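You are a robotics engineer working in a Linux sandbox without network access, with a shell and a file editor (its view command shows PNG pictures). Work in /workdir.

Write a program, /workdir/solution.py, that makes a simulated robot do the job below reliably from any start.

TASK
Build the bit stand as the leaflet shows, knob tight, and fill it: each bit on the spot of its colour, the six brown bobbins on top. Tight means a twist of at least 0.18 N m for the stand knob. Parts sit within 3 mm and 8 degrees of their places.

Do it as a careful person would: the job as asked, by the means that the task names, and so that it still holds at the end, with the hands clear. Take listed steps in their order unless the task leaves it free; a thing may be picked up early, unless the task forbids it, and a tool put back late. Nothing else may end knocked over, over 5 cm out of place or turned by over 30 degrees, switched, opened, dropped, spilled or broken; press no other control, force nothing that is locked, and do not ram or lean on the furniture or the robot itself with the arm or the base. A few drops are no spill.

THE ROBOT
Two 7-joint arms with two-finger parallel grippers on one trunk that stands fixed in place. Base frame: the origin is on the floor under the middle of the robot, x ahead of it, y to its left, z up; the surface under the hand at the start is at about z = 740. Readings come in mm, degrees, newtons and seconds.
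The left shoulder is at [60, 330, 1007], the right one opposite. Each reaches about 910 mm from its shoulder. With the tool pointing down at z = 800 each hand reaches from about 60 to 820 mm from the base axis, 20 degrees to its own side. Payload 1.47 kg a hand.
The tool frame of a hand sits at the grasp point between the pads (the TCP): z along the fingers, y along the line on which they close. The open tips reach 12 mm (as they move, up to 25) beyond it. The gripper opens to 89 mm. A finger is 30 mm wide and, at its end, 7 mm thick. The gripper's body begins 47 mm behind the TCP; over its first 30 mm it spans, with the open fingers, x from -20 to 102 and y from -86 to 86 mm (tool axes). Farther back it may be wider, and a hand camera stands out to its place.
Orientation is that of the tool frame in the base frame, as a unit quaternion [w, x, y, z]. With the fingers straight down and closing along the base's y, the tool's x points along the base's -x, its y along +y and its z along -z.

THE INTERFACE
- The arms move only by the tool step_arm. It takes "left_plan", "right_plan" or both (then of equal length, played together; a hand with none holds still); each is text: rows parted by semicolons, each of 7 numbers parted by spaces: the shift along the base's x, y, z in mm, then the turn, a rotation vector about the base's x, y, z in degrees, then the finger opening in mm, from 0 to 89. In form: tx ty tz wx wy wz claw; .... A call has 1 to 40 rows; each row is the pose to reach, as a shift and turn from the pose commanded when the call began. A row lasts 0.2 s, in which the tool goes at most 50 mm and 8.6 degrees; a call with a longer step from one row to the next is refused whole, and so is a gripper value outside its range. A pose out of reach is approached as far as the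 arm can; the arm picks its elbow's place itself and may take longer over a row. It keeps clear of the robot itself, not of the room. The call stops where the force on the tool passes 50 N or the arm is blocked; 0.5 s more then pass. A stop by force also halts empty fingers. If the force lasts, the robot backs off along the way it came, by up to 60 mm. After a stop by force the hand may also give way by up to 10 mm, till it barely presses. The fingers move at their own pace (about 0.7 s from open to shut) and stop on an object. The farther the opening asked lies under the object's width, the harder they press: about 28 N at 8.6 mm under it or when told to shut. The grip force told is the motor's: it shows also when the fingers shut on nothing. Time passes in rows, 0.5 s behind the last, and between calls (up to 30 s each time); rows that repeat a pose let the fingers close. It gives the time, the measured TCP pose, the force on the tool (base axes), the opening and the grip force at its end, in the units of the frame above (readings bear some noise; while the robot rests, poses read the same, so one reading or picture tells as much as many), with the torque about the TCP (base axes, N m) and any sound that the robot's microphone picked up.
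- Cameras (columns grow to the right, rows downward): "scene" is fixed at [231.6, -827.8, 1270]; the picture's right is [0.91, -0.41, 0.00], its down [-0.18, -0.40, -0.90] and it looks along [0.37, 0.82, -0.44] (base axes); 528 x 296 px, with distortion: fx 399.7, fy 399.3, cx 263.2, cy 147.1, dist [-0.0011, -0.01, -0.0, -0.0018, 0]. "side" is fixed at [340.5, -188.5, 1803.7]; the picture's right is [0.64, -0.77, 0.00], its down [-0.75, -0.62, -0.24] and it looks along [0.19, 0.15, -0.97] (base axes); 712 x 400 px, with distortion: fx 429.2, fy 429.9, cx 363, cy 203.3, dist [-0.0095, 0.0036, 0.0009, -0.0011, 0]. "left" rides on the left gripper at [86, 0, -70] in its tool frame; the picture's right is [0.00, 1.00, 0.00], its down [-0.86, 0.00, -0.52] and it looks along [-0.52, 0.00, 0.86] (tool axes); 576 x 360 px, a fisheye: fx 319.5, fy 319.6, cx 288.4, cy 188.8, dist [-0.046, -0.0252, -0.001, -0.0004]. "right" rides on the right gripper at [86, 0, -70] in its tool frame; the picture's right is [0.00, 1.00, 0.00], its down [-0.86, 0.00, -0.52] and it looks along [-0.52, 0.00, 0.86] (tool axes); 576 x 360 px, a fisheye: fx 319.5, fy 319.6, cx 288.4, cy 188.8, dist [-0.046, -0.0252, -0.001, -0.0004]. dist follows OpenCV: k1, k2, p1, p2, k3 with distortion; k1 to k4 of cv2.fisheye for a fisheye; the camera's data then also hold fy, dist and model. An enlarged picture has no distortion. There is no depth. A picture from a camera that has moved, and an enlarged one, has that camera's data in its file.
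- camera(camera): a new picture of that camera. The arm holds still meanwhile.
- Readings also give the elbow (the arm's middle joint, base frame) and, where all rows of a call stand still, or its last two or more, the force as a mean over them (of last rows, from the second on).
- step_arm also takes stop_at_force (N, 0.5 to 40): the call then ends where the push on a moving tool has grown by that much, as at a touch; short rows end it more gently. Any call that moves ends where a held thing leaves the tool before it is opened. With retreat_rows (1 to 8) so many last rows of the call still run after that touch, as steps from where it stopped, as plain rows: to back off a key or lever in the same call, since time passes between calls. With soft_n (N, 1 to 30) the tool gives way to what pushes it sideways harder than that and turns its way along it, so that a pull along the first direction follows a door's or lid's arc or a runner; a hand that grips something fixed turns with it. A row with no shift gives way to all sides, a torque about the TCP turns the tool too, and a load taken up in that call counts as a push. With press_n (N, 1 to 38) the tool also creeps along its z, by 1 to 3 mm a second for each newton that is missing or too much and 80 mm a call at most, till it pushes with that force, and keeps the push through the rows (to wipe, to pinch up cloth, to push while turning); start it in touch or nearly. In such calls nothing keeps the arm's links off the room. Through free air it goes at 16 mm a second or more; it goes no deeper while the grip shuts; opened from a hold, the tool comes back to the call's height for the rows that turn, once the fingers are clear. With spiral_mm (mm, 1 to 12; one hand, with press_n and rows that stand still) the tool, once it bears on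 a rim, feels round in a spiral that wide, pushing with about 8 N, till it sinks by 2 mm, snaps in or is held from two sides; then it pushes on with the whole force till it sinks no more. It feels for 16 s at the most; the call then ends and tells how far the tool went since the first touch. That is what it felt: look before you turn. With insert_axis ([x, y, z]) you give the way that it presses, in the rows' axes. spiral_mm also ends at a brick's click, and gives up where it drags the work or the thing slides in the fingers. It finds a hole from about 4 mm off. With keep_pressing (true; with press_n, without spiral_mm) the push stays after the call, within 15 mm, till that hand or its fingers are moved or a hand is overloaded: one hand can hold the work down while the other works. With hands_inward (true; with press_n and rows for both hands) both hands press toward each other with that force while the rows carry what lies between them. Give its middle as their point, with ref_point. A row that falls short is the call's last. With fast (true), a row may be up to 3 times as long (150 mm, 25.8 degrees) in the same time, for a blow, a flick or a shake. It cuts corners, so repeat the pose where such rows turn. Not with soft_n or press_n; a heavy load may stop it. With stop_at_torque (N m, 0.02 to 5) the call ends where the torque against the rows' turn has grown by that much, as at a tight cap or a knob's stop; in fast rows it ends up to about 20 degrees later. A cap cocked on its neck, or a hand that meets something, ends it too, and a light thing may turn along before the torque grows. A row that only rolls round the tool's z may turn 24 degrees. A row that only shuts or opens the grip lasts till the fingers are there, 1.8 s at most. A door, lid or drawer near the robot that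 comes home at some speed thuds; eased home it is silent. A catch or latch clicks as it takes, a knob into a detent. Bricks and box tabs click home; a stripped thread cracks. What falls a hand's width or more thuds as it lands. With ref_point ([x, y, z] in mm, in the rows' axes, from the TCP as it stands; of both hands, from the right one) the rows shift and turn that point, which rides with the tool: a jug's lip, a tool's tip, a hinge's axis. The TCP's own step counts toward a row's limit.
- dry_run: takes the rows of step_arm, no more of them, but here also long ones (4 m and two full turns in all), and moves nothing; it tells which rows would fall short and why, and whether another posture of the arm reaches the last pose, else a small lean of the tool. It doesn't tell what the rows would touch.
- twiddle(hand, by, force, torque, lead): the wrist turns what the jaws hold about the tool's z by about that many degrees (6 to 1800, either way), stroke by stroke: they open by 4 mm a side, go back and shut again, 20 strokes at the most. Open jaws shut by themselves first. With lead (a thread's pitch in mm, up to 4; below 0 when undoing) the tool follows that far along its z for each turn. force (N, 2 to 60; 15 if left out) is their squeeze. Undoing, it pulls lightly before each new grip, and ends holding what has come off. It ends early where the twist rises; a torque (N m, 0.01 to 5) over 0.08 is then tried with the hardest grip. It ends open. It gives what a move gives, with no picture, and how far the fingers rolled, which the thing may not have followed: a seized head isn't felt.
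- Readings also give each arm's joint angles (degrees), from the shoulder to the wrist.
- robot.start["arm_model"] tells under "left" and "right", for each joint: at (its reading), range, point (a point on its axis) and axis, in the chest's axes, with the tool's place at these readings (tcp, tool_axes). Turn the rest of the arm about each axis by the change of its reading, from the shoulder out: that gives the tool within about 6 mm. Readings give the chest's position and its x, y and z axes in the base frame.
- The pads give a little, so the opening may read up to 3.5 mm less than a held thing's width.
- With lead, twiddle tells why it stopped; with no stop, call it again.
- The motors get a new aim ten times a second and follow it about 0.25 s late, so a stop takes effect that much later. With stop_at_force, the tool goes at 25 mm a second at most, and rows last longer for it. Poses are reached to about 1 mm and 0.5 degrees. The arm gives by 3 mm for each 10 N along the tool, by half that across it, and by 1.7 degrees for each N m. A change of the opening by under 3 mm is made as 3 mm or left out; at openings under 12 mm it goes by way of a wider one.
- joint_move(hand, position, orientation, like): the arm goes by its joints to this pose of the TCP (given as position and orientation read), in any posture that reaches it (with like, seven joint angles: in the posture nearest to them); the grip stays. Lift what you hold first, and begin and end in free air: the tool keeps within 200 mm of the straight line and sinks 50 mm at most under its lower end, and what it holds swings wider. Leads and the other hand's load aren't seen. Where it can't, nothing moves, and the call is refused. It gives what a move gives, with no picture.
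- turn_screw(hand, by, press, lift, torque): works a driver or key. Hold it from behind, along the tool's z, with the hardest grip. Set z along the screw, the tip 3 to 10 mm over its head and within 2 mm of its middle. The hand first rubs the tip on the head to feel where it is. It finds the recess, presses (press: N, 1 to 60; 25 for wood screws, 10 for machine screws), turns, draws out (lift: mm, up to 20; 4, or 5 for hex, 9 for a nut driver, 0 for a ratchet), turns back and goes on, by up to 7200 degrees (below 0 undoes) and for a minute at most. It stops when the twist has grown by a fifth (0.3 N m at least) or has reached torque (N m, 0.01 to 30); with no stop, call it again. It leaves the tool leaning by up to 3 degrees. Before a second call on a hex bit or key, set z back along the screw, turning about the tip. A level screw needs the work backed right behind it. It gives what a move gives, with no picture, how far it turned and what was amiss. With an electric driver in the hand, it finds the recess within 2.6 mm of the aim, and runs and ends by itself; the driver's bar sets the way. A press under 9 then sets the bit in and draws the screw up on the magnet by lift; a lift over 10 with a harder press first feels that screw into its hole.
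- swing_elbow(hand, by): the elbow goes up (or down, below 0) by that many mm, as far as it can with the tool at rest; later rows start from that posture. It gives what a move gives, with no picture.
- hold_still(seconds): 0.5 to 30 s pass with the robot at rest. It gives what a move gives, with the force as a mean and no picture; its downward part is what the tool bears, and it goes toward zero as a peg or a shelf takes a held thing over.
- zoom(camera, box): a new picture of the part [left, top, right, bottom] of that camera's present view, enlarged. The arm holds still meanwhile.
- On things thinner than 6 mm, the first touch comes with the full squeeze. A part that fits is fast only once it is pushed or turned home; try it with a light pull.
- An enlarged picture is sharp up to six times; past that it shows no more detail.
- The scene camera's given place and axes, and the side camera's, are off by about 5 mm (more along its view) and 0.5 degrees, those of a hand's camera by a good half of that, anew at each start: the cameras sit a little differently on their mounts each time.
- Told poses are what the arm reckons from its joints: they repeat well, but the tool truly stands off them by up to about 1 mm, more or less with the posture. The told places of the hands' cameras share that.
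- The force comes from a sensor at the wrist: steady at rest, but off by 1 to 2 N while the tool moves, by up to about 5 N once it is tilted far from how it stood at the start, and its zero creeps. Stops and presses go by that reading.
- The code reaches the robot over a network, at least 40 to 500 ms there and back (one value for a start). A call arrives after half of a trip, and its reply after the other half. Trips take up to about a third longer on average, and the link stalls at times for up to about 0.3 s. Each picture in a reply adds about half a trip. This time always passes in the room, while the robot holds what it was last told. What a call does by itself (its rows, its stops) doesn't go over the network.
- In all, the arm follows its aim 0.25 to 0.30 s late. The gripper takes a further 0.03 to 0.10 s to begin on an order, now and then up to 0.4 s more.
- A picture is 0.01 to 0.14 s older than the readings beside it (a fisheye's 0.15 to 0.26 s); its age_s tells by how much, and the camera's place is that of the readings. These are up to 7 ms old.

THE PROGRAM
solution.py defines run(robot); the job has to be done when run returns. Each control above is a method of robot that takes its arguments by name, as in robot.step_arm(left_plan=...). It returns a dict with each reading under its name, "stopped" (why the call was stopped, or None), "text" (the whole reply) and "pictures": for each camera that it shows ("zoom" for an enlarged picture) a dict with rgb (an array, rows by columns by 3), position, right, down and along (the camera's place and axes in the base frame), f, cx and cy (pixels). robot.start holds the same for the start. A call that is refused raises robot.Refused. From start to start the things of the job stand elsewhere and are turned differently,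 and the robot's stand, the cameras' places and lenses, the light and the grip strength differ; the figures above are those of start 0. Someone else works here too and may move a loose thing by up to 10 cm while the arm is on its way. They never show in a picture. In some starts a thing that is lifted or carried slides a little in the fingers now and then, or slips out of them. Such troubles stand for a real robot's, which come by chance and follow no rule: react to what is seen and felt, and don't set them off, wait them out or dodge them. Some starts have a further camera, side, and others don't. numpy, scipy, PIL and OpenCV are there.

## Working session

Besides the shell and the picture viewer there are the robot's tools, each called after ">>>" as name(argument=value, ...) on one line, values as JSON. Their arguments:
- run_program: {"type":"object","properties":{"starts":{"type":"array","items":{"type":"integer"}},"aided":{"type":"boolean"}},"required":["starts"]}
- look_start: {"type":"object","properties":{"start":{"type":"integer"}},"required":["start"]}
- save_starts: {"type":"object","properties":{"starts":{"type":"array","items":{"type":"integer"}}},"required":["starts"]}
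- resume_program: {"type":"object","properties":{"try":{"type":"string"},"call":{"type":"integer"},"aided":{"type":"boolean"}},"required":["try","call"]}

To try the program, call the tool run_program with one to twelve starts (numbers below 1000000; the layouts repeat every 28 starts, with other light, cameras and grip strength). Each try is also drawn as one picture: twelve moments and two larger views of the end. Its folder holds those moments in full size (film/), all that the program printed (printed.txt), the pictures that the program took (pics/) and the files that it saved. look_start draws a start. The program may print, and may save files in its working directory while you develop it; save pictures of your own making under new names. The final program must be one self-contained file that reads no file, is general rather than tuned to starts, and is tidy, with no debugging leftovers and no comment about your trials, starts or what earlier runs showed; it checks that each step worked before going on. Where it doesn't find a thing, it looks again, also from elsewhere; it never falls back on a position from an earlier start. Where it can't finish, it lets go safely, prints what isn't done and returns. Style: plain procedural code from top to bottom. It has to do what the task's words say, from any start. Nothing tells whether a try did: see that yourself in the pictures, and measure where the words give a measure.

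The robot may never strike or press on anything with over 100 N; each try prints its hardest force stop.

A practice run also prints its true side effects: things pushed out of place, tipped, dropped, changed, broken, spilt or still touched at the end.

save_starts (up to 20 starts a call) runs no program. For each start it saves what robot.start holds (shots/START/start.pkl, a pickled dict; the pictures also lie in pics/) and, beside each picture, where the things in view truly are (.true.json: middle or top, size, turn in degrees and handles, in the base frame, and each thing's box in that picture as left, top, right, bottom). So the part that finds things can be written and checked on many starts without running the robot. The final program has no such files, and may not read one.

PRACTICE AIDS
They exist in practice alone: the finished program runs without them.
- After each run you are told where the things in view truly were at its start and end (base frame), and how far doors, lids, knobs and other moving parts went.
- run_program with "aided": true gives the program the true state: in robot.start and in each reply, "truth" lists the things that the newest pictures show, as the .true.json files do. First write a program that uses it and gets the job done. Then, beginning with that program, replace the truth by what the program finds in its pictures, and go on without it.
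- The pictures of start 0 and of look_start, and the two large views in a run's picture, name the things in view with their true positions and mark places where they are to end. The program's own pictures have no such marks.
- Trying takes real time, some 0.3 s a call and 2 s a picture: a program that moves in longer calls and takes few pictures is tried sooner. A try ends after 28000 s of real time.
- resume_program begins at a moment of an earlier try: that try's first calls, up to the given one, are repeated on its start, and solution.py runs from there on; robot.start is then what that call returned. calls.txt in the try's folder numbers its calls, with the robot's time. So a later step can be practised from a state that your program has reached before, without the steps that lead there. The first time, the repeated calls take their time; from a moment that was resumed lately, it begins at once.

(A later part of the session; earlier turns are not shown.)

```bash
cd /workdir && cat src/f_survey.py src/i_job.py
```

```text
# ---------------------------------------------------------------- looking around

SURVEY = [(x, y) for xs, y in (((510, 730), -350), ((730, 510), -120), ((510, 730), 110), ((730, 510), 340)) for x in xs]
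OUTSKIRTS = [(400, -500), (620, -540), (380, -260), (380, -40), (380, 200), (400, 440), (620, 520)]


def peer(hand, target, span, aside=0.0, back=0.0):
    """A picture of the target from above, or from as near to that as the arm gets."""
    outward = unit(flat(target - shoulder(hand)))
    eye = at_height(target, 1085) + aside * np.cross(UP, outward) - back * outward
    choices = sorted(grid([0, 50, -50, 100, -100, 160, 230], [0, 60, -60, 120, -120]).reshape(-1, 2), key=length)
    p, R = map(np.array, zip(*[camera_pose(eye - retreat * outward, target, spin(roll) @ outward) for retreat, roll in choices]))
    p[:, 2] = np.maximum(p[:, 2], CRUISE)
    for i in np.flatnonzero(postures(hand, p, R)[1] > 12)[:1]:
        travel(hand, p[i], R[i])
        return look(hand, target, span)
    raise Setback("a place is out of sight")


def hand_for_view(point):
    """The hand that holds something; else the one on the side of this point, opened wide."""
    if rig.grip:
        return rig.grip.hand
    return open_wide("left" if point[1] > -10 else "right")


def open_wide(hand):
    if rig.claw[hand] < 80:
        rise(hand)
        set_claw(hand, 89)
    return hand


def overview(places, shift=(0, 0)):
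    views = []
    for place in places:
        target = at_height(np.r_[np.add(place, shift), 0], TABLE + 10)
        try:
            views.append(peer(hand_for_view(target), target, 285))
        except Setback as setback:
            print("skipping a view:", setback)
    return views


def stereo(target, span):
    hand = hand_for_view(target)
    return [peer(hand, target, span, aside + world.chance.normal(0, 25 * world.doubt), 25) for aside in (-70, 70)]


def calibrate_on_fingers(hand):
    """Finds how the camera sits from its pictures of the fingers; gives (view, points on the fingers, their pixels)."""
    peer(hand, np.array([520, 0.7 * shoulder(hand)[1], TABLE]), 100)
    marks = []
    for width in (24, 60):
        set_claw(hand, width)
        view = look(hand, placed(Record(p=pose(hand)[0], R=pose(hand)[1]), 8 * UP), width + 45)
        view.clear[:] = 1
        shape, p, R = finger_shape(opening(hand)), view.tcp, view.tool
        if not marks:
            p, R, _ = fit([view], shape, p, R, freedom((4, 4, 4), axes=R))
        p, R, score = fit([view], shape, p, R, freedom((1, 1, 1), (0.4, 0.4, 0.4), R))
        if score < 0.25:
            raise Setback(f"the {hand} camera does not show its fingers")
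        points = grid([-15, 15], [-width / 2, width / 2], [-10, 22]).reshape(-1, 3)
        marks.append((view, view.tcp + points @ view.tool.T, project(view, p + points @ R.T)))
        if len(marks) == 1:
            rig.offset[hand] = np.r_[(view.eye - p) @ R - CAMERA_AT, turn_between(CAMERA_AXES, R.T @ view.axes.T)]
    return marks


def calibrate_on_base(hand, finger_marks):
    """Refines how the camera sits with pictures of the base at three rolls of the wrist, and learns the wood's colour."""
    base, marks = world.base, []
    R = frame(0.4 * unit(flat(base.p - shoulder(hand))) - UP, UP)
    open_wide(hand)
    for roll in (0, 110, -110):
        travel(hand, base.p - 225 * R[:, 2], R @ spin(roll))
        view = look(hand, base.p, 180)
        seen = fit([view], BASE_SHAPE, base.p, base.R, freedom((6, 6, 2)))[0]
        seen, turned, score = fit([view], BASE_SHAPE, seen, base.R, freedom((2, 2, 2), (0.3, 0.3, 0.7)))
        if score < 0.4:
            raise Setback("the base is not where it was")
        marks.append((view, project(view, seen + BASE_SOCKETS @ turned.T)))

    def misses(x):
        sockets = base.p + x[6:9] + BASE_SOCKETS @ (base.R @ spin(x[9])).T
        on_base = [project(mounted(view, x[:6]), sockets) - pixels for view, pixels in marks]
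        on_fingers = [0.5 * (project(mounted(view, x[:6]), points) - pixels) for view, points, pixels in finger_marks]
        return np.vstack(on_base + on_fingers).ravel()
    solution = least_squares(misses, np.r_[rig.offset[hand], np.zeros(4)])
    if np.sqrt(np.mean(solution.fun ** 2)) > 1.5:
        raise Setback(f"the {hand} camera's pictures do not agree")
    rig.offset[hand] = solution.x[:6]
    rig.wood[hand] = rig.wood[hand] + np.median(colours_at([mounted(view) for view, _ in marks], base.p + ring(35, 0)), 0)
    return base.p[2] + solution.x[8]


def get_bearings():
    """Calibrates both hand cameras and maps the table."""
    finger_marks = {hand: calibrate_on_fingers(hand) for hand in HANDS}
    views = overview(SURVEY, world.chance.normal(0, 40 * world.doubt, 2))
    find_base(views, TABLE + MAT_THICKNESS + BASE_THICKNESS, 3)
    top = np.mean([calibrate_on_base(hand, finger_marks[hand]) for hand in reversed(HANDS)])
    views = [mounted(view) for view in views]
    find_base(views, top, 0.3)
    find_furnishings(views)
    take_stock(views)


def job_of(kind):
    return next(job for job in world.jobs if job.kind == kind)


def seat_of(job):
    """The job's part as it is to sit on the stand, with its pose in the frame of the robot."""
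    return out_of(world.base.p, world.base.R, job)


def fitted():
    return [seat_of(job) for job in world.jobs if job.done]


def turn_tier(R):
    """Notes how the tier is turned on the base; the bobbins' seats turn with it."""
    change = spin(wrap(azimuth(R[:, 0]) - azimuth(seat_of(job_of("tier")).R[:, 0]), 60))
    for job in world.jobs:
        if job.kind in ("tier", "brown"):
            job.p, job.R = change @ job.p, change @ job.R


def find_stand():
    """Finds the base anew around its last place, or else anywhere on the table; gives the views that show it."""
    top = world.base.p[2]
    try:
        views = stereo(world.base.p, 320)
        find_base(views, top, 0)
    except Setback:
        views = overview(SURVEY, world.chance.normal(0, 30, 2))
        find_base(views, top, 0)
    if job_of("tier").done:
        above_it = [body for part in fitted() if part.step > job_of("tier").step for body in bodies(part)]
        tier = refit(views, seat_of(job_of("tier")), freedom((0.5, 0.5, 0.5), (0, 0, 10)), above_it)
        if tier.score > 0.45:
            turn_tier(tier.R)
    world.stand_known = True
    return views


def settle(part):
    """Corrects the height of a part that is about on the ground."""
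    z, radius = np.vstack(PROFILES[part.kind]).T
    core = placed(part, np.outer(z, UP))
    gap = np.min(core[:, 2] - radius * length(flat(part.R[:, 2])) - ground(core))
    part.p = part.p - UP * gap * (-7 < gap < 3)


def take_stock(views):
    """Notes the loose parts that these views show; trusts a guess less at a place where it has failed before."""
    wanted, spots = {job.kind for job in world.jobs if not job.done}, placed(world.base, BASE_SOCKETS + 5 * UP)
    seen = [part for part in detect(views, wanted) if length(part.p - spots).min() > 9
            and not any(same_place(part, done) for done in fitted() if done.kind == part.kind)]
    for part in seen:
        settle(part)
        part.trust = part.score - 0.04 * sum(kind == part.kind and length(flat(part.p - p)) < 10 for kind, p in world.misses)
    unseen = [part for part in world.parts
              if not showing_whole(views, part.p, 25) and not any(same_place(part, new) for new in seen)]
    world.parts = sorted(seen + unseen, key=lambda part: -part.trust)
    return sorted(seen, key=lambda part: -part.trust)


def loose_parts():
    """The surest guesses, as many of each kind as are neither fitted nor held."""
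    left = [job.kind for job in world.jobs if not job.done]
    counts = {kind: left.count(kind) - bool(rig.grip and rig.grip.kind == kind) for kind in left}
    return [part for kind, count in counts.items() for part in [part for part in world.parts if part.kind == kind][:count]]


def forget(part):
    world.parts = [known for known in world.parts if known is not part]


def locate(kind):
    """Finds a loose part of this kind and measures its pose; searches ever wider if it is not where it was."""
    searches, tries = [(SURVEY, 40), (OUTSKIRTS, 20)], 0
    while True:
        least = (0.54 if len(searches) == 2 else 0.51) - 0.03 * world.doubt
        guess = next((part for part in loose_parts() if part.kind == kind and (part.trust > least or len(searches) < 2)), None)
        if guess and tries < 4 and (world.last_seen is None or length(flat(guess.p - world.last_seen)) < 50):
            world.last_seen, tries = None, tries + 1
            span = 280 if kind == "tier" and guess.R[2, 2] < 0.9 else 150
            for part in take_stock(stereo(guess.p - 10 * flat(guess.R[:, 2]), span)):
                if part.kind == kind and part.score > least and length(flat(part.p - guess.p)) < 40:
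                    world.parts.sort(key=lambda known: known is not part)
                    return part
            forget(guess)
            world.misses.append((kind, guess.p))
            if guess.trust > 0.58:
                world.last_seen = guess.p
        elif world.last_seen is not None:
            around, world.last_seen = world.last_seen, None
            take_stock(stereo(at_height(around, world.table), 290))
        elif searches:
            (places, scatter), tries = searches.pop(0), 0
            take_stock(overview(places, world.chance.normal(0, scatter, 2)))
        else:
            raise Setback(f"no loose {kind} part is in sight")


# ---------------------------------------------------------------- the job

MOST_ROUNDS = 18  # for one job


def list_jobs():
    """The leaflet's parts with their steps, each with its pose in the base's own frame."""
    jobs = [Record(kind=colour, name=colour + " bit", step=i // 5, p=BASE_SOCKETS[SPOTS.index(colour)] + SOCKET_FLOOR * UP)
            for i, colour in enumerate(LOWER_BITS)]
    jobs += [Record(kind=kind, name=kind, step=2 + i, p=height * UP) for i, (kind, height) in enumerate(SEATS.items())]
    jobs += [Record(kind="brown", name="brown bobbin", step=5, p=foot + (SEATS["tier"] + SOCKET_FLOOR) * UP)
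             for foot in TIER_SOCKETS]
    return [changed(job, p=job.p + WAIST[job.kind] * UP, R=np.eye(3), tried=False, tight=False, done=False, rounds=0, setbacks=0)
            for job in jobs]


def gap_between(one, another):
    ours, theirs = (placed(part, np.vstack(SKINS[part.kind]))[::5] for part in (one, another))
    return length(ours[:, None] - theirs).min()


def thought_away(jobs, plan):
    """What a plan gives if the parts of these done jobs are thought away."""
    for job in jobs:
        job.done = False
    try:
        return plan()
    finally:
        for job in jobs:
            job.done = True


def lay_aside(part, grasp, job=None):
    """Moves a loose part, or the seated part of a done job, to a free place."""
    seen = hover_over(part, *grasp)
    forget(part)
    if job:
        job.done, job.tried = False, True
    pick(seen, *grasp[:2])
    if job:
        job.tried = False
    put_down(HANDS)
    world.last_seen = None


def fewest_barring(jobs, plan):
    """As few of these done jobs as must be thought away for a plan to succeed, the first ones by preference."""
    if not jobs or not thought_away(jobs, plan):
        return []
    for job in jobs[::-1]:
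        rest = [one for one in jobs if one is not job]
        jobs = rest if rest and thought_away(rest, plan) else jobs
    return jobs


def unseat_for(part, ways):
    """For a part that fell onto the stand: takes out one of the seated bits that bar one of these ways; tells whether it did."""
    seated = [job for job in world.jobs if job.done and job.kind in HEADS and seat_of(job).p[2] > part.p[2] - 10]
    seated = sorted(seated, key=lambda job: gap_between(part, seat_of(job)))[:7]
    for way in ways:
        for job in fewest_barring(seated, way):
            bit = seat_of(job)
            grasp = thought_away([job], lambda: plan_shifting(bit, resting_places(bit, HANDS)))
            if grasp:
                lay_aside(bit, grasp, job)
                return True
    return False


def make_room(part):
    """Frees a hemmed-in part: lays a neighbour aside, or else shoves the part itself."""
    stroke = plan_shove(part)
    ways = [lambda: carrying_grasps(part, by_shank=False),
            lambda: part.kind in HEADS and carrying_grasps(part, by_shank=True),
            lambda: plan_shove(part)]
    if on_stand(part) and unseat_for(part, ways[:1] if stroke else ways):
        return
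    for near in sorted((near for near in loose_parts() if near is not part), key=lambda near: gap_between(part, near)):
        grasp = gap_between(part, near) < (15 if stroke else 60) and plan_shifting(near, resting_places(near, HANDS))
        if grasp:
            return lay_aside(near, grasp)
    if not stroke:
        raise Setback(f"the {part.kind} part is hemmed in")
    shove(part, *stroke)


def work_on(job):
    """One round of a job: its part is fitted, or driven home, or laid out so that it can be gripped for fitting."""
    part = inspect(job) if job.tried else None
    if accept(job, part, seat_of(job)):
        return
    job.tried = bool(part)
    part = part or locate(job.kind)
    for _ in range(3):
        hands, fitting = plan_fitting(part, job)
        if job.tried and not fitting:
            raise Setback(f"the {job.name} cannot be gripped in its place")
        grasp = fitting or plan_shifting(part, resting_places(part, hands))
        if not grasp:
            return make_room(part)
        world.last_seen = part.p
        world.misses.append((part.kind, part.p))
        seen = hover_over(part, *grasp)
        as_planned = length(seen.p - part.p) < 3.5 and abs(seen.R[:, 2] @ part.R[:, 2]) > np.cos(np.radians(8))
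        part.p, part.R = seen.p, seen.R
        if as_planned:
            break
    if job.tried:
        return press_home(job, part, *grasp[:2])
    pick(part, *grasp[:2])
    forget(part)
    world.misses.pop()
    if fitting:
        fit_part(job)
    else:
        put_down(hands)


def attempt(action, *arguments, times=3):
    """Repeats an action till it works, each time a little differently; tells whether it did."""
    for _ in range(times):
        try:
            action(*arguments)
            return True
        except TROUBLES as setback:
            print(setback)
            world.doubt = min(world.doubt + 0.5, 1.5)
    return False


def pursue(job):
    """Works on a job till it is done, or has had three more setbacks while its part is not in the way of the others."""
    world.last_seen, patience = None, job.setbacks + 3
    while not job.done and job.rounds < MOST_ROUNDS:
        if job.setbacks >= patience and not any(part.kind == job.kind and on_stand(part) for part in loose_parts()):
            return
        job.rounds += 1
        world.doubt = min(0.3 * job.setbacks, 1.5)
        try:
            if not world.stand_known:
                find_stand()
            work_on(job)
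        except TROUBLES as setback:
            print(f"{job.name}: {setback}")
            job.setbacks += 1
            world.stand_known &= not isinstance(setback, Surprise)
            attempt(let_go)


def do_jobs():
    """Does the jobs step by step, within a step the far places first; one that keeps failing waits for the others of its step."""
    while True:
        step = min((job.step for job in world.jobs if not job.done), default=None)
        waiting = [job for job in world.jobs if job.step == step and not job.done and job.rounds < MOST_ROUNDS]
        if not waiting:
            return
        pursue(min(waiting, key=lambda job: (job.setbacks // 3, -seat_of(job).p[0])))


def review():
    """Looks the stand over; a bit that is not in its socket is taken up again as a job."""
    world.doubt = 0
    views = [lined_up(view) for view in find_stand()]
    for job in world.jobs:
        if job.done and job.kind in HEADS and not (seen_in_seat(views, seat_of(job), 0) or inspect(job)):
            job.done, job.tried = False, True


def run(robot):
    connect(robot)
    world.jobs, world.parts, world.misses, world.snags, world.bumps = list_jobs(), [], [], [], []
    world.doubt, world.chance, world.stand_known = 0.0, np.random.default_rng(0), True
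    if attempt(get_bearings, times=5):
        do_jobs()
        attempt(review)
        do_jobs()
    for hand in HANDS:
        attempt(park, hand)
    for job in world.jobs:
        if not job.done:
            print("not done:", job.name)
```

```bash
cd /workdir && cat src/g_plan.py
```

```text
# ---------------------------------------------------------------- what the hand must keep clear of

FINGER_BOXES = np.array([  # from and to along the tool's x, y (outward from the pad) and z
    [-16, 16, 0, 7, -15.5, 25], [-8, 8, 7, 14, -15.5, 17], [-15, 15, 2, 18, -47, -15],
    [-8, 8, 2, 31, -47, -18], [-9, 9, 2, 52, -60, -34]])
BODY_BOXES = np.array([
    [-26, 26, 0, 54, -80, -45], [-41, 41, 0, 58, -290, -78], [-56, -30, 0, 16, -120, -77],
    [73, 118, 0, 18, -106, -58], [38, 93, 0, 18, -125, -85]])
FINGER_GAP = 2.5  # on each side of a part while the hand is open
STAND_OFF = 130.0  # from which the hand comes in to hold the base
SIGHTING = 42.0  # height of a bit's tip over its socket when that is first sighted


def skin(profile, centre=(0, 0), spacing=4.0):
    """Points all over the flank of a turned body."""
    heights, radii = np.transpose(profile)
    levels = np.linspace(heights[0], heights[-1], int(np.ptp(heights) / spacing) + 2)
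    radii = np.interp(levels, heights, radii)
    return np.vstack([ring(radius, z, centre, int(2 * np.pi * radius / spacing) + 2) for z, radius in zip(levels, radii)])


def posts_skin(feet):
    return np.vstack([skin([(foot[2] + 6, 4.9), (foot[2] + SOCKET_HEIGHT, 4.9)], foot, 6.5) for foot in feet])


def slab_rim(size, spacing):
    points = grid(*(np.linspace(-side / 2, side / 2, int(side / spacing)) for side in size), [0]).reshape(-1, 3)
    return points[(np.abs(points[:, :2]) >= np.array(size) / 2).any(1)]


SKINS = {kind: [skin(profile) for profile in profiles] for kind, profiles in PROFILES.items()}
SKINS["tier"][0] = np.vstack([ring(45, -46, count=50), ring(45, -35, count=70), posts_skin(TIER_SOCKETS - 46 * UP)]
                             + [ring(radius, -35, count=radius) for radius in range(15, 42, 6)])
BASE_SKIN = np.vstack([ring(BASE_RADIUS, -1, count=140), posts_skin(BASE_SOCKETS), skin([(0, 4), (ROD_HEIGHT, 4)])])
LEAFLET_SKIN = grid(np.r_[0:40:8, 40:298:16], np.linspace(-210, 210, 61), [1]).reshape(-1, 3)


def obstacles(without=None):
    """Points on everything near the table. Beyond the mat's ends there may be clutter, except right around the part left out."""
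    clutter = placed(world.mat, grid(np.arange(-260, 200, 18), np.r_[-560:-400:18, 416:580:18], [20, 42]).reshape(-1, 3))
    points = [clutter if without is None else clutter[length(flat(clutter - without.p)) > 60]]
    points += [placed(world.base, BASE_SKIN), placed(world.mat, slab_rim(MAT_SIZE, 8))]
    points += [placed(rack, np.vstack([slab_rim(rack.size, 5), posts_skin(rack.posts)])) for rack in world.racks]
    points += [snag + ring(20, 0) for snag in world.snags]
    points += [placed(part, np.vstack(SKINS[part.kind])) for part in fitted() + loose_parts() if part is not without]
    if world.leaflet:
        points.append(placed(world.leaflet, LEAFLET_SKIN))
    return np.vstack(points)


def hand_boxes(width):
    """The hand as boxes on one side of its middle, with the fingers anywhere from open to shut on this width."""
    fingers = FINGER_BOXES + np.array([0, 0, width / 2, width / 2 + FINGER_GAP * (width > 0), 0, 0])
    return np.vstack([fingers, BODY_BOXES]).reshape(-1, 3, 2)


def ground_gap(p, R, width):
    """For rows of tool poses, how far the hand stays above the ground."""
    boxes = hand_boxes(width)
    tips = [(side * (12 + 4 * np.sin(a)), y, 21 + 4 * np.cos(a))
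            for side in (-1, 1) for y in boxes[0, 1] for a in (0, 0.52, 1.05, 1.57)]
    points = np.vstack([tips] + [grid(*box).reshape(-1, 3) for box in boxes[1:]])
    points = np.vstack([points, points * [1, -1, 1]])
    points = p[:, None] + points @ R.transpose(0, 2, 1)
    gaps = points[..., 2] - world.base.p[2]
    low = gaps < 5
    gaps[low] = points[low, 2] - ground(points[low])
    return gaps.min(1)


def way_up(R):
    """The way up in the plane of the pads, along which an open hand comes to a part and leaves."""
    return unit(UP - R[..., 1] * R[..., 2:, 1])


def air_merit(p, R, width, points):
    """For rows of tool poses, 0 to 3 by how far the hand keeps from these points on its way down; minus infinity if too near."""
    gaps, upward = np.full(len(p), 6.0), np.einsum("nij,ni->nj", R, way_up(R)) if width else R[:, 2]
    for box in hand_boxes(width):
        corners = p[:, None] + grid(box[0], [-box[1, 1], box[1, 1]], box[2]).reshape(-1, 3) @ R.transpose(0, 2, 1)
        near = points[(points > corners.min((0, 1)) - [20, 20, 6]).all(1) & (points < corners.max((0, 1)) + [20, 20, 40]).all(1)]
        rows = np.flatnonzero(gaps > 0)
        local = ((near - p[rows, None]) @ R[rows]).astype(np.float32)
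        for lift in (0, 11, 22, 35):
            x, y, z = np.moveaxis(local - lift * upward[rows, None].astype(np.float32), 2, 0)
            squares = sum(np.maximum(np.abs(v - np.float32(ends.mean())) - np.float32(np.ptp(ends) / 2), 0) ** 2
                          for v, ends in zip((x, np.abs(y), z), box))
            gaps[rows] = np.minimum(gaps[rows], np.sqrt(squares.min(1, initial=36)))
    repeats = sum((length(flat(p - there)) < 40) * np.maximum(R[:, :, 2] @ tool[:, 2] - 0.8, 0) for there, tool in world.bumps)
    return np.where(gaps > 0.6, 3 * np.sqrt(gaps / 6) - 20 * repeats, -np.inf)


def reach_merit(hand, p, R):
    """For rows of tool poses, 0 to 2 by how freely the arm gets there from cruising height; minus infinity where it cannot."""
    if len(p) == 0:
        return np.zeros(0)
    joints, spare = postures(hand, np.vstack([p, above(hand, p, R)]), np.vstack([R, R]))
    spare = spare.reshape(2, -1).min(0)
    smooth = np.abs(joints[:len(p)] - joints[len(p):]).max(1) < 75
    bent = np.minimum(np.abs(joints[:len(p), 5]), 15) / 15  # a straight wrist makes small moves unsteady
    return np.where((spare > 8) & smooth, np.minimum(spare, 25) / 25 + bent, -np.inf)


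def pose_merit(hand, p, R, width, points, fall):
    """For rows of tool poses, how well the open hand fits there, if need be this much higher; and its positions then."""
    lift = np.maximum(1 - ground_gap(p, R, width), 0)
    p = p + np.outer(lift, UP)
    merit = np.where((R[:, 2, 2] < -0.35) & (lift <= fall), 0, -np.inf)
    rows = np.flatnonzero(merit == 0)
    merit[rows] = reach_merit(hand, p[rows], R[rows])
    for rows in np.array_split(np.flatnonzero(merit >= 0), np.sum(merit >= 0) // 60 + 1):
        if len(rows):
            merit[rows] += air_merit(p[rows], R[rows], width, points)
    return merit - lift / 3, p


# ---------------------------------------------------------------- choosing grips and places
# A grip is the pose of a part in the tool's frame, and the point of the part that the pads touch. At a lean of 0 the tool
# points down the part's axis; at a lean above 0 the part's lower end points to the camera's side.

FITTING_LEANS = {"spacer": (25, 30, 35), "tier": (0, 10, 20), "knob": (0,)} | {colour: (20, 25, 30, 35) for colour in HEADS}
CARRYING_LEANS = np.arange(-165, 181, 15)
PAD_SPOTS = grid([-13, -11, -9, -6, 0, 6, 9, 11, 13], [0], [22, 21, 20, 18.5, 17, 14]).reshape(-1, 3)
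FITTING_SPOTS = {"spacer": PAD_SPOTS[PAD_SPOTS[:, 0] < -5],  # the rod must pass behind the hand
                 "knob": PAD_SPOTS[PAD_SPOTS[:, 0] == 0]}  # the wrist must turn about its axis
SHANK_SPOTS = PAD_SPOTS[(np.abs(PAD_SPOTS).sum(1) < 32) & (PAD_SPOTS[:, 2] < 22)]  # a thin shank slips off the pads' corners
SHANK_STATIONS = (-12, -19, -27)
ROLLS = np.r_[0:360:15, -7.5, 7.5, -22.5, 22.5, 172.5, 187.5, 157.5, 202.5]


def grip_of(kind, lean, spot=(-11, 0, 18.5), station=0.0):
    """The grip in which the pads' spot bears on the part this far above its waist."""
    R = turn([0, 180 + lean, 0])
    width = 2 * SHANK if station else girth(kind)
    return Record(kind=kind, p=spot - station * R[:, 2], R=R, lean=lean, touch=station * UP, width=width)


def tool_poses(p, R, grip):
    """The tool poses that hold the gripped part at rows of poses."""
    R = R @ grip.R.T
    return p - R @ grip.p, R


def grasps(hand, part, leans, stations=(0.0,), spots=PAD_SPOTS):
    """The ways to pick the part up, as (merit, grip, tool position, tool rotation); the best one for each lean and station."""
    ends = (1, -1) if part.kind == "spacer" else (1,)
    rolls = np.vstack([frame(end * part.R[:, 2], [1e-3, 2e-4, -1]) @ spin(ROLLS) for end in ends])
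    others, found = obstacles(without=part), []
    for station in stations:
        own = SKINS[part.kind][1 if station else 0] if station or part.kind == "tier" else np.empty((0, 3))
        points = np.vstack([others, placed(part, own)])
        grips = [grip_of(part.kind, lean, 17 * UP, station) for lean in leans]
        R, touch = np.vstack([rolls @ grip.R.T for grip in grips]), part.p + station * part.R[:, 2]
        reach = np.where((R[:, 2, 2] < -0.4) & (np.abs(R[:, 2, 1]) < 0.55), 0, -np.inf)
        reach[reach == 0] = reach_merit(hand, touch - R[reach == 0] @ (17 * UP), R[reach == 0])
        for lean in leans:
            rows = np.flatnonzero((np.repeat(leans, len(rolls)) == lean) & (reach >= 0))
            i, k = grid(rows, range(len(spots))).reshape(-1, 2).astype(int).T
            p = touch - np.einsum("nij,nj->ni", R[i], spots[k])
            overlap = np.minimum(np.array([15, 23.5]) - np.abs(spots[k][:, ::2]), 9)
            merit = reach[i] - np.sum(6 / overlap, 1) - 2 * np.abs(R[i, 2, 1]) - 1.5 * (station != 0)
            merit += world.chance.normal(0, world.doubt, len(i))
            rows = np.flatnonzero(ground_gap(p, R[i], grips[0].width) > 0.6)
            if len(rows):
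                merit = merit[rows] + air_merit(p[rows], R[i[rows]], grips[0].width, points)
                best = rows[merit.argmax()]
                if merit.max() > -np.inf:
                    found.append((merit.max(), grip_of(part.kind, lean, spots[k[best]], station), p[best], R[i[best]]))
    return found


def rim_grasps(hand, tier):
    """The ways to pick the tier up between a socket's top and the underside of its disc, in the same form."""
    width = TIER_SOCKETS[0, 2] + SOCKET_HEIGHT
    grips = []
    for side, socket, slant in grid([-1, 1], range(6), [-25, 0, 25]).reshape(-1, 3):
        R = turn([0, slant, 0]) @ frame([0, side, 0], -UP) @ spin(-60 * socket)
        touch = at_height(TIER_SOCKETS[socket], width / 2 - WAIST["tier"])
        grips.append(Record(kind="tier", p=12 * UP - R @ touch, R=R, touch=touch, width=width))
    p, R = map(np.array, zip(*[tool_poses(tier.p, tier.R, grip) for grip in grips]))
    merit, p = pose_merit(hand, p, R, width, obstacles(without=tier), 0)
    return [(merit[i] - 5 * abs(grips[i].p[0]) / 45, grips[i], p[i], R[i]) for i in np.flatnonzero(merit > -np.inf)]


def best_fitting(hand, job, grip, without=None):
    """The best way to hold the gripped part in its place on the stand, as (merit, tool position, tool rotation)."""
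    seat = seat_of(job)
    angles = np.arange(0, 360, 5)
    p, R = tool_poses(seat.p, seat.R @ spin(angles), grip)
    points = obstacles(without)
    merit, p = pose_merit(hand, p, R, grip.width, points, 10)
    lift = ROD_HEIGHT - SEATS[job.kind] + 20 if job.kind in SEATS else SOCKET_HEIGHT + SIGHTING
    merit -= 5 * (postures(hand, p + lift * UP, R)[1] < 3)
    if job.kind == "tier":
        merit += 2 * (angles % 60 == 0)
    if job.kind in HEADS:
        mouth = mouth_of(seat)
        high = points[points[:, 2] > mouth[2] + 5] - mouth
        sight = unit(p + R @ CAMERA_AT - mouth)
        misses = np.sqrt(np.maximum(length(high) ** 2 - np.maximum(sight @ high.T, 0) ** 2, 0)).min(1, initial=8)
        merit += 3 * (misses / 8 - 1) - 6 * (misses < 4)  # the socket is to be in sight,
        merit += 3 * np.minimum(np.abs(R[:, 1, 1]) - 0.7, 0)  # and the bit from the side as well
    return merit.max(), p[merit.argmax()], R[merit.argmax()]


def free_spots(part):
    """Some roomy spots on and before the mat, the best first, with their merits; those near the part count for more."""
    points = obstacles(without=part)
    spots = placed(world.mat, grid(np.arange(-235, 126, 30), np.arange(-270, 271, 30), [0]).reshape(-1, 3))
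    room = np.array([length(flat(points - spot)).min() for spot in spots]) - (part.kind == "tier") * 30
    free = (room > 42) & (ground(spots) < world.mat.p[2] + 1)
    spots, merit = spots[free], np.minimum(room[free], 60) / 30 - length(flat(spots[free] - part.p)) / 300
    chosen = []
    for i in np.argsort(-merit):
        if len(chosen) < 8 and all(length(spots[i] - spots[k]) > 70 for k in chosen):
            chosen.append(i)
    if not chosen:
        raise Setback("there is no free place to put a part down")
    return spots[chosen], merit[chosen]


def resting_places(part, hands):
    """Free places and poses in which the part is easy to pick up anew with one of these hands, as rows of (merit, p, R)."""
    points, (spots, merit) = obstacles(without=part), free_spots(part)
    angles = np.arange(0, 360, 20)
    attitudes = [(frame(heading(angles), UP), 30, 0)] * (part.kind != "tier")
    attitudes += [(spin(angles), FITTING_LEANS[part.kind][0], 3)] * (part.kind in SEATS)
    if part.kind == "tier":  # stood aslant on its rim, it settles on its underside
        attitudes += [(spin(angles) @ turn([0, -tilt, 0]), 0, -tilt / 15) for tilt in (30, 45)]
    places = []
    for R, lean, bonus in attitudes:
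        i, k = grid(range(len(spots)), range(len(R))).reshape(-1, 2).astype(int).T
        p = at_height(spots[i], (ground(spots[i]) + depth_below(part.kind, R[k, :, 2]))[:, None])
        grip = grip_of(part.kind, lean)
        tools = tool_poses(p, R[k] @ spin(180), grip)
        ease = np.max([pose_merit(hand, *tools, grip.width, points, 2)[0] for hand in hands], 0)
        if bonus:
            ease = np.repeat(ease.reshape(-1, len(R)).max(1), len(R))
        total = merit[i] + ease + bonus
        best = [n for n in np.argsort(-total)[:40] if total[n] > -np.inf]
        places += [(total[n], p[n], R[k[n]] @ spin(roll)) for n in best for roll in (0, 180)]
    if not places:
        raise Setback("there is no free place to put a part down")
    return tuple(map(np.array, zip(*places)))


def best_resting(hand, places, grip, without=None):
    """The best way to put the gripped part down, as (merit, tool position, tool rotation)."""
    by_rim = abs(grip.R[1, 2]) > 0.7
    grip = changed(grip, R=frame(grip.R[:, 2], -grip.p if by_rim else np.cross([0, 1, 0], grip.R[:, 2])))
    p, R = tool_poses(places[1], places[2], grip)
    merit, p = pose_merit(hand, p, R, grip.width, obstacles(without), 15)
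    merit += places[0]
    return merit.max(), p[merit.argmax()], R[merit.argmax()]


def best_of(choices):
    """Of choices that begin with their merit, the rest of the best feasible one, or None."""
    best = max(choices, key=lambda choice: choice[0], default=[-np.inf])
    return best[1:] if best[0] > -np.inf else None


def plan_fitting(part, job):
    """The hands that can fit the part, and the best grasp that serves for that as it lies, if any."""
    hands, choices = set(), []
    for hand in HANDS:
        grips = [grip_of(part.kind, lean, (-9 * (lean > 0), 0, 17)) for lean in FITTING_LEANS[part.kind]]
        merits = {grip.lean: best_fitting(hand, job, grip, part)[0] for grip in grips}
        leans = [lean for lean, merit in merits.items() if merit > -np.inf]
        if leans:
            hands.add((max(merits.values()), hand))
            choices += [(merit + best_fitting(hand, job, grip, part)[0], hand, grip, p, R)
                        for merit, grip, p, R in grasps(hand, part, leans, spots=FITTING_SPOTS.get(part.kind, PAD_SPOTS))]
    if not hands:
        raise Setback(f"no hand can reach the place of the {job.name}")
    return [hand for merit, hand in hands if merit > max(hands)[0] - 1.5], best_of(choices)


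def carrying_grasps(part, by_shank):
    """The grasps that will do to move the part, as (merit, hand, grip, tool position, tool rotation), the best first."""
    where = (SHANK_STATIONS, SHANK_SPOTS) if by_shank else ()
    tipped = part.kind == "tier" and part.R[2, 2] < 0.5
    choices = [(merit, hand, *rest) for hand in HANDS
               for merit, *rest in (rim_grasps(hand, part) if tipped else grasps(hand, part, CARRYING_LEANS, *where))]
    return sorted(choices, key=lambda choice: -choice[0])


def plan_shifting(part, places):
    """The best grasp for putting the part down in one of these places, if any; by a bit's shank if its head is hemmed in."""
    rated = []
    for by_shank in range(1 + (part.kind in HEADS)):
        choices = carrying_grasps(part, by_shank)
        for merit, hand, grip, p, R in choices[:20]:
            ease = best_resting(hand, places, grip, part)[0]
            if ease > -np.inf:
                rated.append((merit + ease, hand, grip, p, R))
            if len(rated) >= 8 and part.kind in HEADS:
                break
        if rated and choices and choices[0][0] > -1:
            break
    return best_of(rated)


def shut_hand_at(points, R):
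    """For rows of tool rotations, the tool positions that put the lowest place of the shut fingers on these points."""
    tips = np.vstack([points for points, _ in finger_shape(0)]) @ R.transpose(0, 2, 1)
    lowest = tips[..., 2:] < tips[..., 2:].min(1, keepdims=True) + 0.5
    return points - np.sum(tips * lowest, 1) / lowest.sum(1)


def plan_steadying(hand):
    """The tool pose from which the shut fingers can press on the base's rim, clear of the hand that turns the knob."""
    angle, lean, roll = grid(np.arange(18, 360, 36), [45, 53, 60], [0, 90, 180, 270]).reshape(-1, 3).T
    outward = heading(angle) @ world.base.R.T
    R = frame(-outward * np.tan(np.radians(lean))[:, None] - UP, UP) @ spin(roll)
    p = shut_hand_at(world.base.p + (BASE_RADIUS - 8) * outward + 6 * UP, R)
    swept = pose(other(hand))[0] + skin([(-35, 45), (15, 50), (20, 85), (40, 85), (45, 130), (130, 130), (300, 90)], spacing=12)
    merit = pose_merit(hand, p, R, 0, np.vstack([obstacles(), swept]), 0)[0] + reach_merit(hand, p - STAND_OFF * R[:, :, 2], R)
    merit += 5 * outward @ unit([-0.3, side_of(hand), 0])
    if merit.max() == -np.inf:
        raise Setback("the base cannot be held")
    return p[merit.argmax()], R[merit.argmax()]


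def ways_out(part, others):
    """The best few pushes that take a part's head past these points to a less crowded place, as (merit, direction, distance)."""
    floor = part.p[2] - depth_below(part.kind, part.R[:, 2])
    near = others[(others[:, 2] > floor + 3) & (others[:, 2] < floor + 40)]
    steps, found = np.arange(0, 440, 6), []
    for way in heading(azimuth(world.mat.R[:, 0]) + np.arange(0, 360, 15)):
        path = part.p + np.outer(steps, way)
        gaps = length(near[:, :2] - path[:, None, :2]) - girth(part.kind) / 2
        level = (ground(path) <= max(floor + 3, ground(part.p))) & ~behind_leaflet(path)
        passable = np.cumprod((gaps.min(1, initial=99) > gaps[0].min(initial=1) - 3.5) & level)
        crowding = 0.01 + np.sum(np.maximum(1 - gaps / 20, 0) ** 2, 1)
        relief = passable * (1 - crowding / crowding[0])
        merit = np.where(relief > 0.2, 8 * relief - steps / 50 - 8 * (relief < 0.35), -np.inf)
        if merit.max() > -np.inf:
            found.append((merit.max() + world.chance.normal(0, world.doubt), way, min(steps[merit.argmax()], 90)))
    return sorted(found, key=lambda push: -push[0])[:8]


def bite(p, R, point, way):
    """For rows of tool poses, how far above their ends the shut fingers meet this point when they move along the way."""
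    local = (point - np.outer(np.arange(70), way) - p[:, None]) @ R
    abreast = (np.abs(local[..., :2]) < [15, 7]).all(2)
    return np.where(abreast.any(1), 25 - local[range(len(p)), abreast.argmax(1), 2], -np.inf)


def plan_shove(part):
    """A stroke of the shut fingers that frees a hemmed-in part, as (hand, start, rotation, stroke)."""
    others, own, head = obstacles(without=part), placed(part, np.vstack(SKINS[part.kind])), placed(part, SKINS[part.kind][-1])
    low, high = head[:, 2].min() + 2, head[:, 2].max() - 2.5
    styles = grid([-15, 0, 20], [-50, -35, -20, 0, 20, 35, 50], range(0, 360, 90), range(-6, 7, 2))
    lean, sideways, roll, aside = styles.reshape(-1, 4).T
    choices = []
    for gain, way, distance in ways_out(part, others):
        axes = np.array([way, np.cross(UP, way)])
        R = frame(np.tan(np.radians([lean, sideways])).T @ axes - UP, way) @ spin(roll)
        behind = part.p + np.c_[((head - part.p) @ way).min() - 4 - np.where(roll % 180, 12, 18), aside] @ axes
        p, stroke = shut_hand_at(at_height(behind, low), R), (distance + 8) * way
        for hand in HANDS:
            merit, raised = pose_merit(hand, p, R, 0, np.vstack([others, own]), high - low)
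            depth = bite(raised, R, part.p, way)
            merit = np.where(depth > part.p[2] - high, merit + np.minimum(depth, 5) - 4 - np.abs(aside) / 9, -np.inf)
            for share in np.linspace(0, 1, 2 + distance // 30)[1:]:
                rows = np.flatnonzero(merit > -np.inf)
                if len(rows):
                    on_the_way = pose_merit(hand, raised[rows] + share * stroke, R[rows], 0, others, 0.5)[0]
                    merit[rows] += np.minimum(on_the_way - 4, 0) / (1 + distance // 30)
            merit -= roll % 180 == 0
            choices.append((merit.max() + gain, hand, raised[merit.argmax()], R[merit.argmax()], stroke))
    return best_of(choices)
```

```bash
cd /workdir && sed -n 1,270p src/h_act.py
```

```text
# ---------------------------------------------------------------- picking up and putting down

HOVER = 32.0  # height above a grasp from which the part is measured once more
KNOB_TORQUE = 0.26  # N m
AIMS = (-0.6, -0.6, -0.6, -2.0, 0.8, -1.3, 0.1)  # beyond a socket's middle, along the line of sight, for one push after another


def aligned(R, axis, wanted):
    """The rotation R, turned by the least amount that brings the axis onto the wanted one."""
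    return Rotation.align_vectors([wanted], [axis])[0].as_matrix() @ R


def angle_between(one, another):
    return np.degrees(np.arccos(np.clip(one @ another, -1, 1)))


def look_at(hand, part):
    middle = part.p - 16 * part.R[:, 2] * (part.kind not in ("spacer", "knob"))
    return look(hand, middle, 130 if part.kind == "tier" else 72)


def ready(hand, width):
    rise(hand)
    set_claw(hand, width)


def hover_over(part, hand, grip, p, R):
    """Brings the open hand over a grasp and measures the part from there."""
    ready(hand, grip.width + 2 * FINGER_GAP)
    travel(hand, p + HOVER * way_up(R), R)
    if (R @ grip.R)[:, 2] @ part.R[:, 2] < 0:
        part = changed(part, R=part.R @ turn([180, 0, 0]))
    view = look_at(hand, part)

    def measured(guess, shifts, tilt):
        return refit([view], guess, np.vstack([freedom(shifts), tilting(guess, tilt)]))
    near, far = measured(part, (2.5, 2.5, 0), 2.5), measured(part, (3, 3, 1.5), 10)
    settle(far)
    seen = measured(far, (2, 2, 0), 2) if far.score > near.score + 0.08 else measured(near, (1, 1, 0), 1)
    if seen.score < 0.4 or length(seen.p - part.p) > 10:
        raise Setback(f"the {part.kind} part is not where it was")
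    return seen


def take_hold(part, hand, grip):
    """From just above the part: lowers the hand around it and grips it."""
    R = pose(hand)[1]
    R = aligned(R, R @ grip.R[:, 2], part.R[:, 2])
    p = part.p - R @ grip.p
    glide(hand, p + HOVER * way_up(R), R)
    feel_down(hand, (pose(hand)[0] - p) @ way_up(R), up=way_up(R))
    held = within(*pose(hand), part)
    if not on_pads(placed(held, grip.touch)) or pose(hand)[0][2] > p[2] + 5:
        bump(hand)
    held.p[1] = -held.R[1] @ grip.touch
    set_claw(hand, 0)
    rig.grip = changed(grip, hand=hand, p=held.p, R=held.R)


def on_pads(point):
    return abs(point[0]) < 15.5 and point[2] < 24


def comes_away(hand, idle):
    """Lifts the held part a little. If the stand hangs on it, by the load over the idle one, sets that down again."""
    nudge(hand, 8 * UP)
    free = load(hand) < idle + 1.5
    if not free:
        feel_down(hand, 12, force=9, stride=1)
    return free


def pick(part, hand, grip):
    idle = load(hand)
    take_hold(part, hand, grip)
    if on_stand(part) and not comes_away(hand, idle):
        release()
        raise Surprise(f"the {part.kind} part is stuck in the stand")
    nudge(hand, 50 * way_up(pose(hand)[1]))
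    check_grip()


def held_part(view=None):
    return out_of(*((view.tcp, view.tool) if view else pose(rig.grip.hand)), rig.grip)


def lower_end(part):
    return part.p - WAIST[part.kind] * part.R[:, 2]


def mouth_of(seat):
    return lower_end(seat) + (SOCKET_HEIGHT - SOCKET_FLOOR) * UP


def held_tip():
    return lower_end(held_part())


def still_held():
    return opening(rig.grip.hand) > rig.grip.width - 7


def side_view():
    """The parked hand's view of the held part, lined up by the holding fingers, and the finger that stands before the part."""
    hand = rig.grip.hand
    p, R = pose(hand)
    view = look(open_wide(other(hand)), p + 20 * R[:, 2], 120, wait=0)
    facing = R[:, 1] @ unit(view.eye - p)
    far, near = [points for points, _ in finger_shape(opening(hand))[2:]][::1 if facing > 0 else -1]
    seen, _, score = fit([view], [(far, 1), (near, 2)], p, R, freedom((3, 3, 0), axes=frame(p - view.eye)))
    if abs(facing) > 0.4 and score > 0.35:
        return changed(view, eye=view.eye + p - seen), near @ R.T + p
    return None, None


def check_grip(view=None, side=None, finger=None, screens=()):
    """Makes sure that the part is still in the fingers, and measures how it sits there.
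    The hand's own view tells little along its line of sight; for that there is the side view."""
    grip = rig.grip
    if not still_held():
        raise Setback(f"the {grip.kind} part is not in the fingers")
    view = view or look_at(grip.hand, held_part())
    part, shape = held_part(view), None
    if not grip.touch.any() and grip.kind in HEADS:
        limit = np.array([99, opening(grip.hand) / 2, 99])  # the pads sink into the head
        shape = [((np.clip(placed(grip, points), -limit, limit) - grip.p) @ grip.R, rank) for points, rank in SHAPES[grip.kind]]
    tilts = freedom(turns=(3, 1, 3), axes=view.tool)
    seen = refit([view], part, np.vstack([freedom((1.2, 1.2, 0), axes=frame(part.p - view.eye)), tilts]), screens, shape)
    slid = refit([view], part, across_sight(view, part, 3.5, 9, 3), screens, shape)
    if slid.score > seen.score + 0.12:
        seen = slid
    if seen.score < 0.3:
        raise Setback(f"the {grip.kind} part is not to be seen in the fingers")
    if side:
        turned = refit([side], seen, freedom((1.5, 0, 1.5), (0, 6, 0), view.tool), [finger])
        both = refit([view, side], turned, freedom((1, 0.5, 1), (1, 1, 1), view.tool), [finger], shape)
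        if turned.score > 0.35 and both.score > seen.score - 0.1:
            seen = both
    held = within(view.tcp, view.tool, seen)
    rig.grip = changed(grip, p=held.p, R=held.R)


def sight_tip(views):
    """Finds the end of the held bit's shank by the edges that two views have in common there, and tilts the grip to suit."""
    grip, ends = rig.grip, np.arange(-3, 3.01, 0.1)

    def clarity(spots, normals):
        marks = []
        for view in views:
            part = held_part(view)
            axes = frame(lower_end(part) - view.eye, -part.R[:, 2])[:, :2].T
            points = lower_end(part) + (spots + ends[:, None, None] * [1, 0]) @ axes
            jump = length(np.subtract(*(seen_at(view, points + step * normals @ axes) for step in (0.3, -0.3))))
            marks.append(jump / (jump + 0.1))
        return np.sqrt(np.prod(marks, 0))

    def flanks(start, end):
        left, right = (clarity(np.linspace([start, k * SHANK], [end, k * SHANK], 9), np.array([0, k])).mean(1) for k in (-1, 1))
        return np.sqrt(left * right)
    around = heading(np.arange(-60, 61, 20))[:, :2]
    cap = np.exp(np.log(clarity(1.4 * around - [1.15, 0], around) + 0.03).mean(1))
    merit = cap + flanks(-2.6, -1) - 0.6 * flanks(0.6, 2.2) - 0.015 * ends ** 2
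    surplus, sight = ends[merit.argmax()], unit(lower_end(grip) - CAMERA_AT)
    if merit.max() > 1.05 and abs(surplus) > 0.35:
        tilt = np.degrees(surplus / WAIST[grip.kind] / max(-sight @ grip.R[:, 2], 0.4))
        rig.grip = changed(grip, R=turn(tilt * unit(np.cross(grip.R[:, 2], sight))) @ grip.R)


def release():
    """Opens the fingers a little; gives the part as it was let go."""
    part = held_part()
    rig.grip, world.last_seen = None, part.p
    set_claw(part.hand, part.width + 2 * FINGER_GAP)
    return part


def put_down(hands):
    """Lays the held part on a free place, so that one of these hands can pick it up for fitting."""
    hand = rig.grip.hand
    for _ in range(3):
        merit, p, R = best_resting(hand, resting_places(held_part(), hands), rig.grip)
        if merit == -np.inf:
            break
        try:
            travel(hand, p + 15 * UP, R)
            if feel_down(hand, 17, force=2) > 7:
                part = release()
                world.parts.insert(0, Record(kind=part.kind, p=part.p, R=part.R, trust=0.9))
                nudge(hand, 35 * way_up(R))
                return rise(hand)
        except Surprise:
            find_stand()
        world.snags.append(p + R @ rig.grip.p)
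    raise Setback(f"the {rig.grip.kind} part cannot be put down as it is held")


def shove(part, hand, p, R, stroke):
    ready(hand, 0)
    travel(hand, p, R)
    play(hand, rows_to(hand, p + stroke, stride=4), stop_at_force=4)
    world.last_seen = part.p = part.p + flat(pose(hand)[0] - p) - 6 * unit(stroke)
    nudge(hand, -3 * unit(stroke))
    rise(hand)


def let_go():
    """After a setback: sets down what a hand may still hold, and takes the hands up."""
    rig.busy = None
    if rig.grip and still_held():
        hand = rig.grip.hand
        try:
            put_down(HANDS)
        except Setback as setback:
            print("setting it down as it is:", setback)
    if rig.grip and still_held():
        try:
            travel(hand, at_height(free_spots(held_part())[0][0], world.table + 130), pose(hand)[1])
        except Setback as setback:
            print("setting it down right here:", setback)
        feel_down(hand, pose(hand)[0][2] - world.table - 15, force=2)
        release()
    if rig.grip:
        world.last_seen, rig.grip = pose(rig.grip.hand)[0], None
    for hand in sorted(HANDS, key=lambda hand: -pose(hand)[0][2]):
        rise(hand)


# ---------------------------------------------------------------- fitting parts to the stand

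def upright_at(point, R, tolerance=0.0):
    """The tool pose, near the rotation R, that holds the part upright with its lower end at this point."""
    axis = R @ rig.grip.R[:, 2]
    if angle_between(axis, UP) > tolerance:
        R = aligned(R, axis, UP)
    return point - R @ lower_end(rig.grip), R


def steer(point, **options):
    """Takes the held part's lower end to a point nearby."""
    hand = rig.grip.hand
    p, R = upright_at(point, pose(hand)[1], 1.5)
    if length(turn_between(pose(hand)[1], R)) > 10:
        raise Surprise(f"the {rig.grip.kind} part has turned in the fingers")
    glide(hand, p, R, **options)


def screens_in(view, but=None):
    parts = [part for part in fitted() if part.kind != but] + ([held_part(view)] if rig.grip else [])
    return [body for part in parts for body in bodies(part)] + [placed(world.base, ROD_SHAPE[0][0])]


def sight_stand(views, on_tier, base):
    """The base's pose from these views of its sockets or of the tier's, near the given pose."""
    mount, shape = base, BASE_SHAPE
    if on_tier:
        mount, shape = out_of(base.p, base.R, job_of("tier")), SHAPES["tier"]
    screens = screens_in(views[-1], "tier" if on_tier else None)
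    p, R, score = fit(views, shape, mount.p, mount.R, freedom((2, 2, 0.8), (0, 0, 1.2)), screens)
    if score < 0.35:
        raise Surprise("the stand is not where it was")
    base = out_of(p, R, within(mount.p, mount.R, base))
    base.R = spin(azimuth(base.R[:, 0]))
    world.base = changed(base, p=at_height(base.p, world.base.p[2]))
    return base


def bits_before(view, point):
    """The bodies of the fitted bits that are nearer to the camera than this point."""
```

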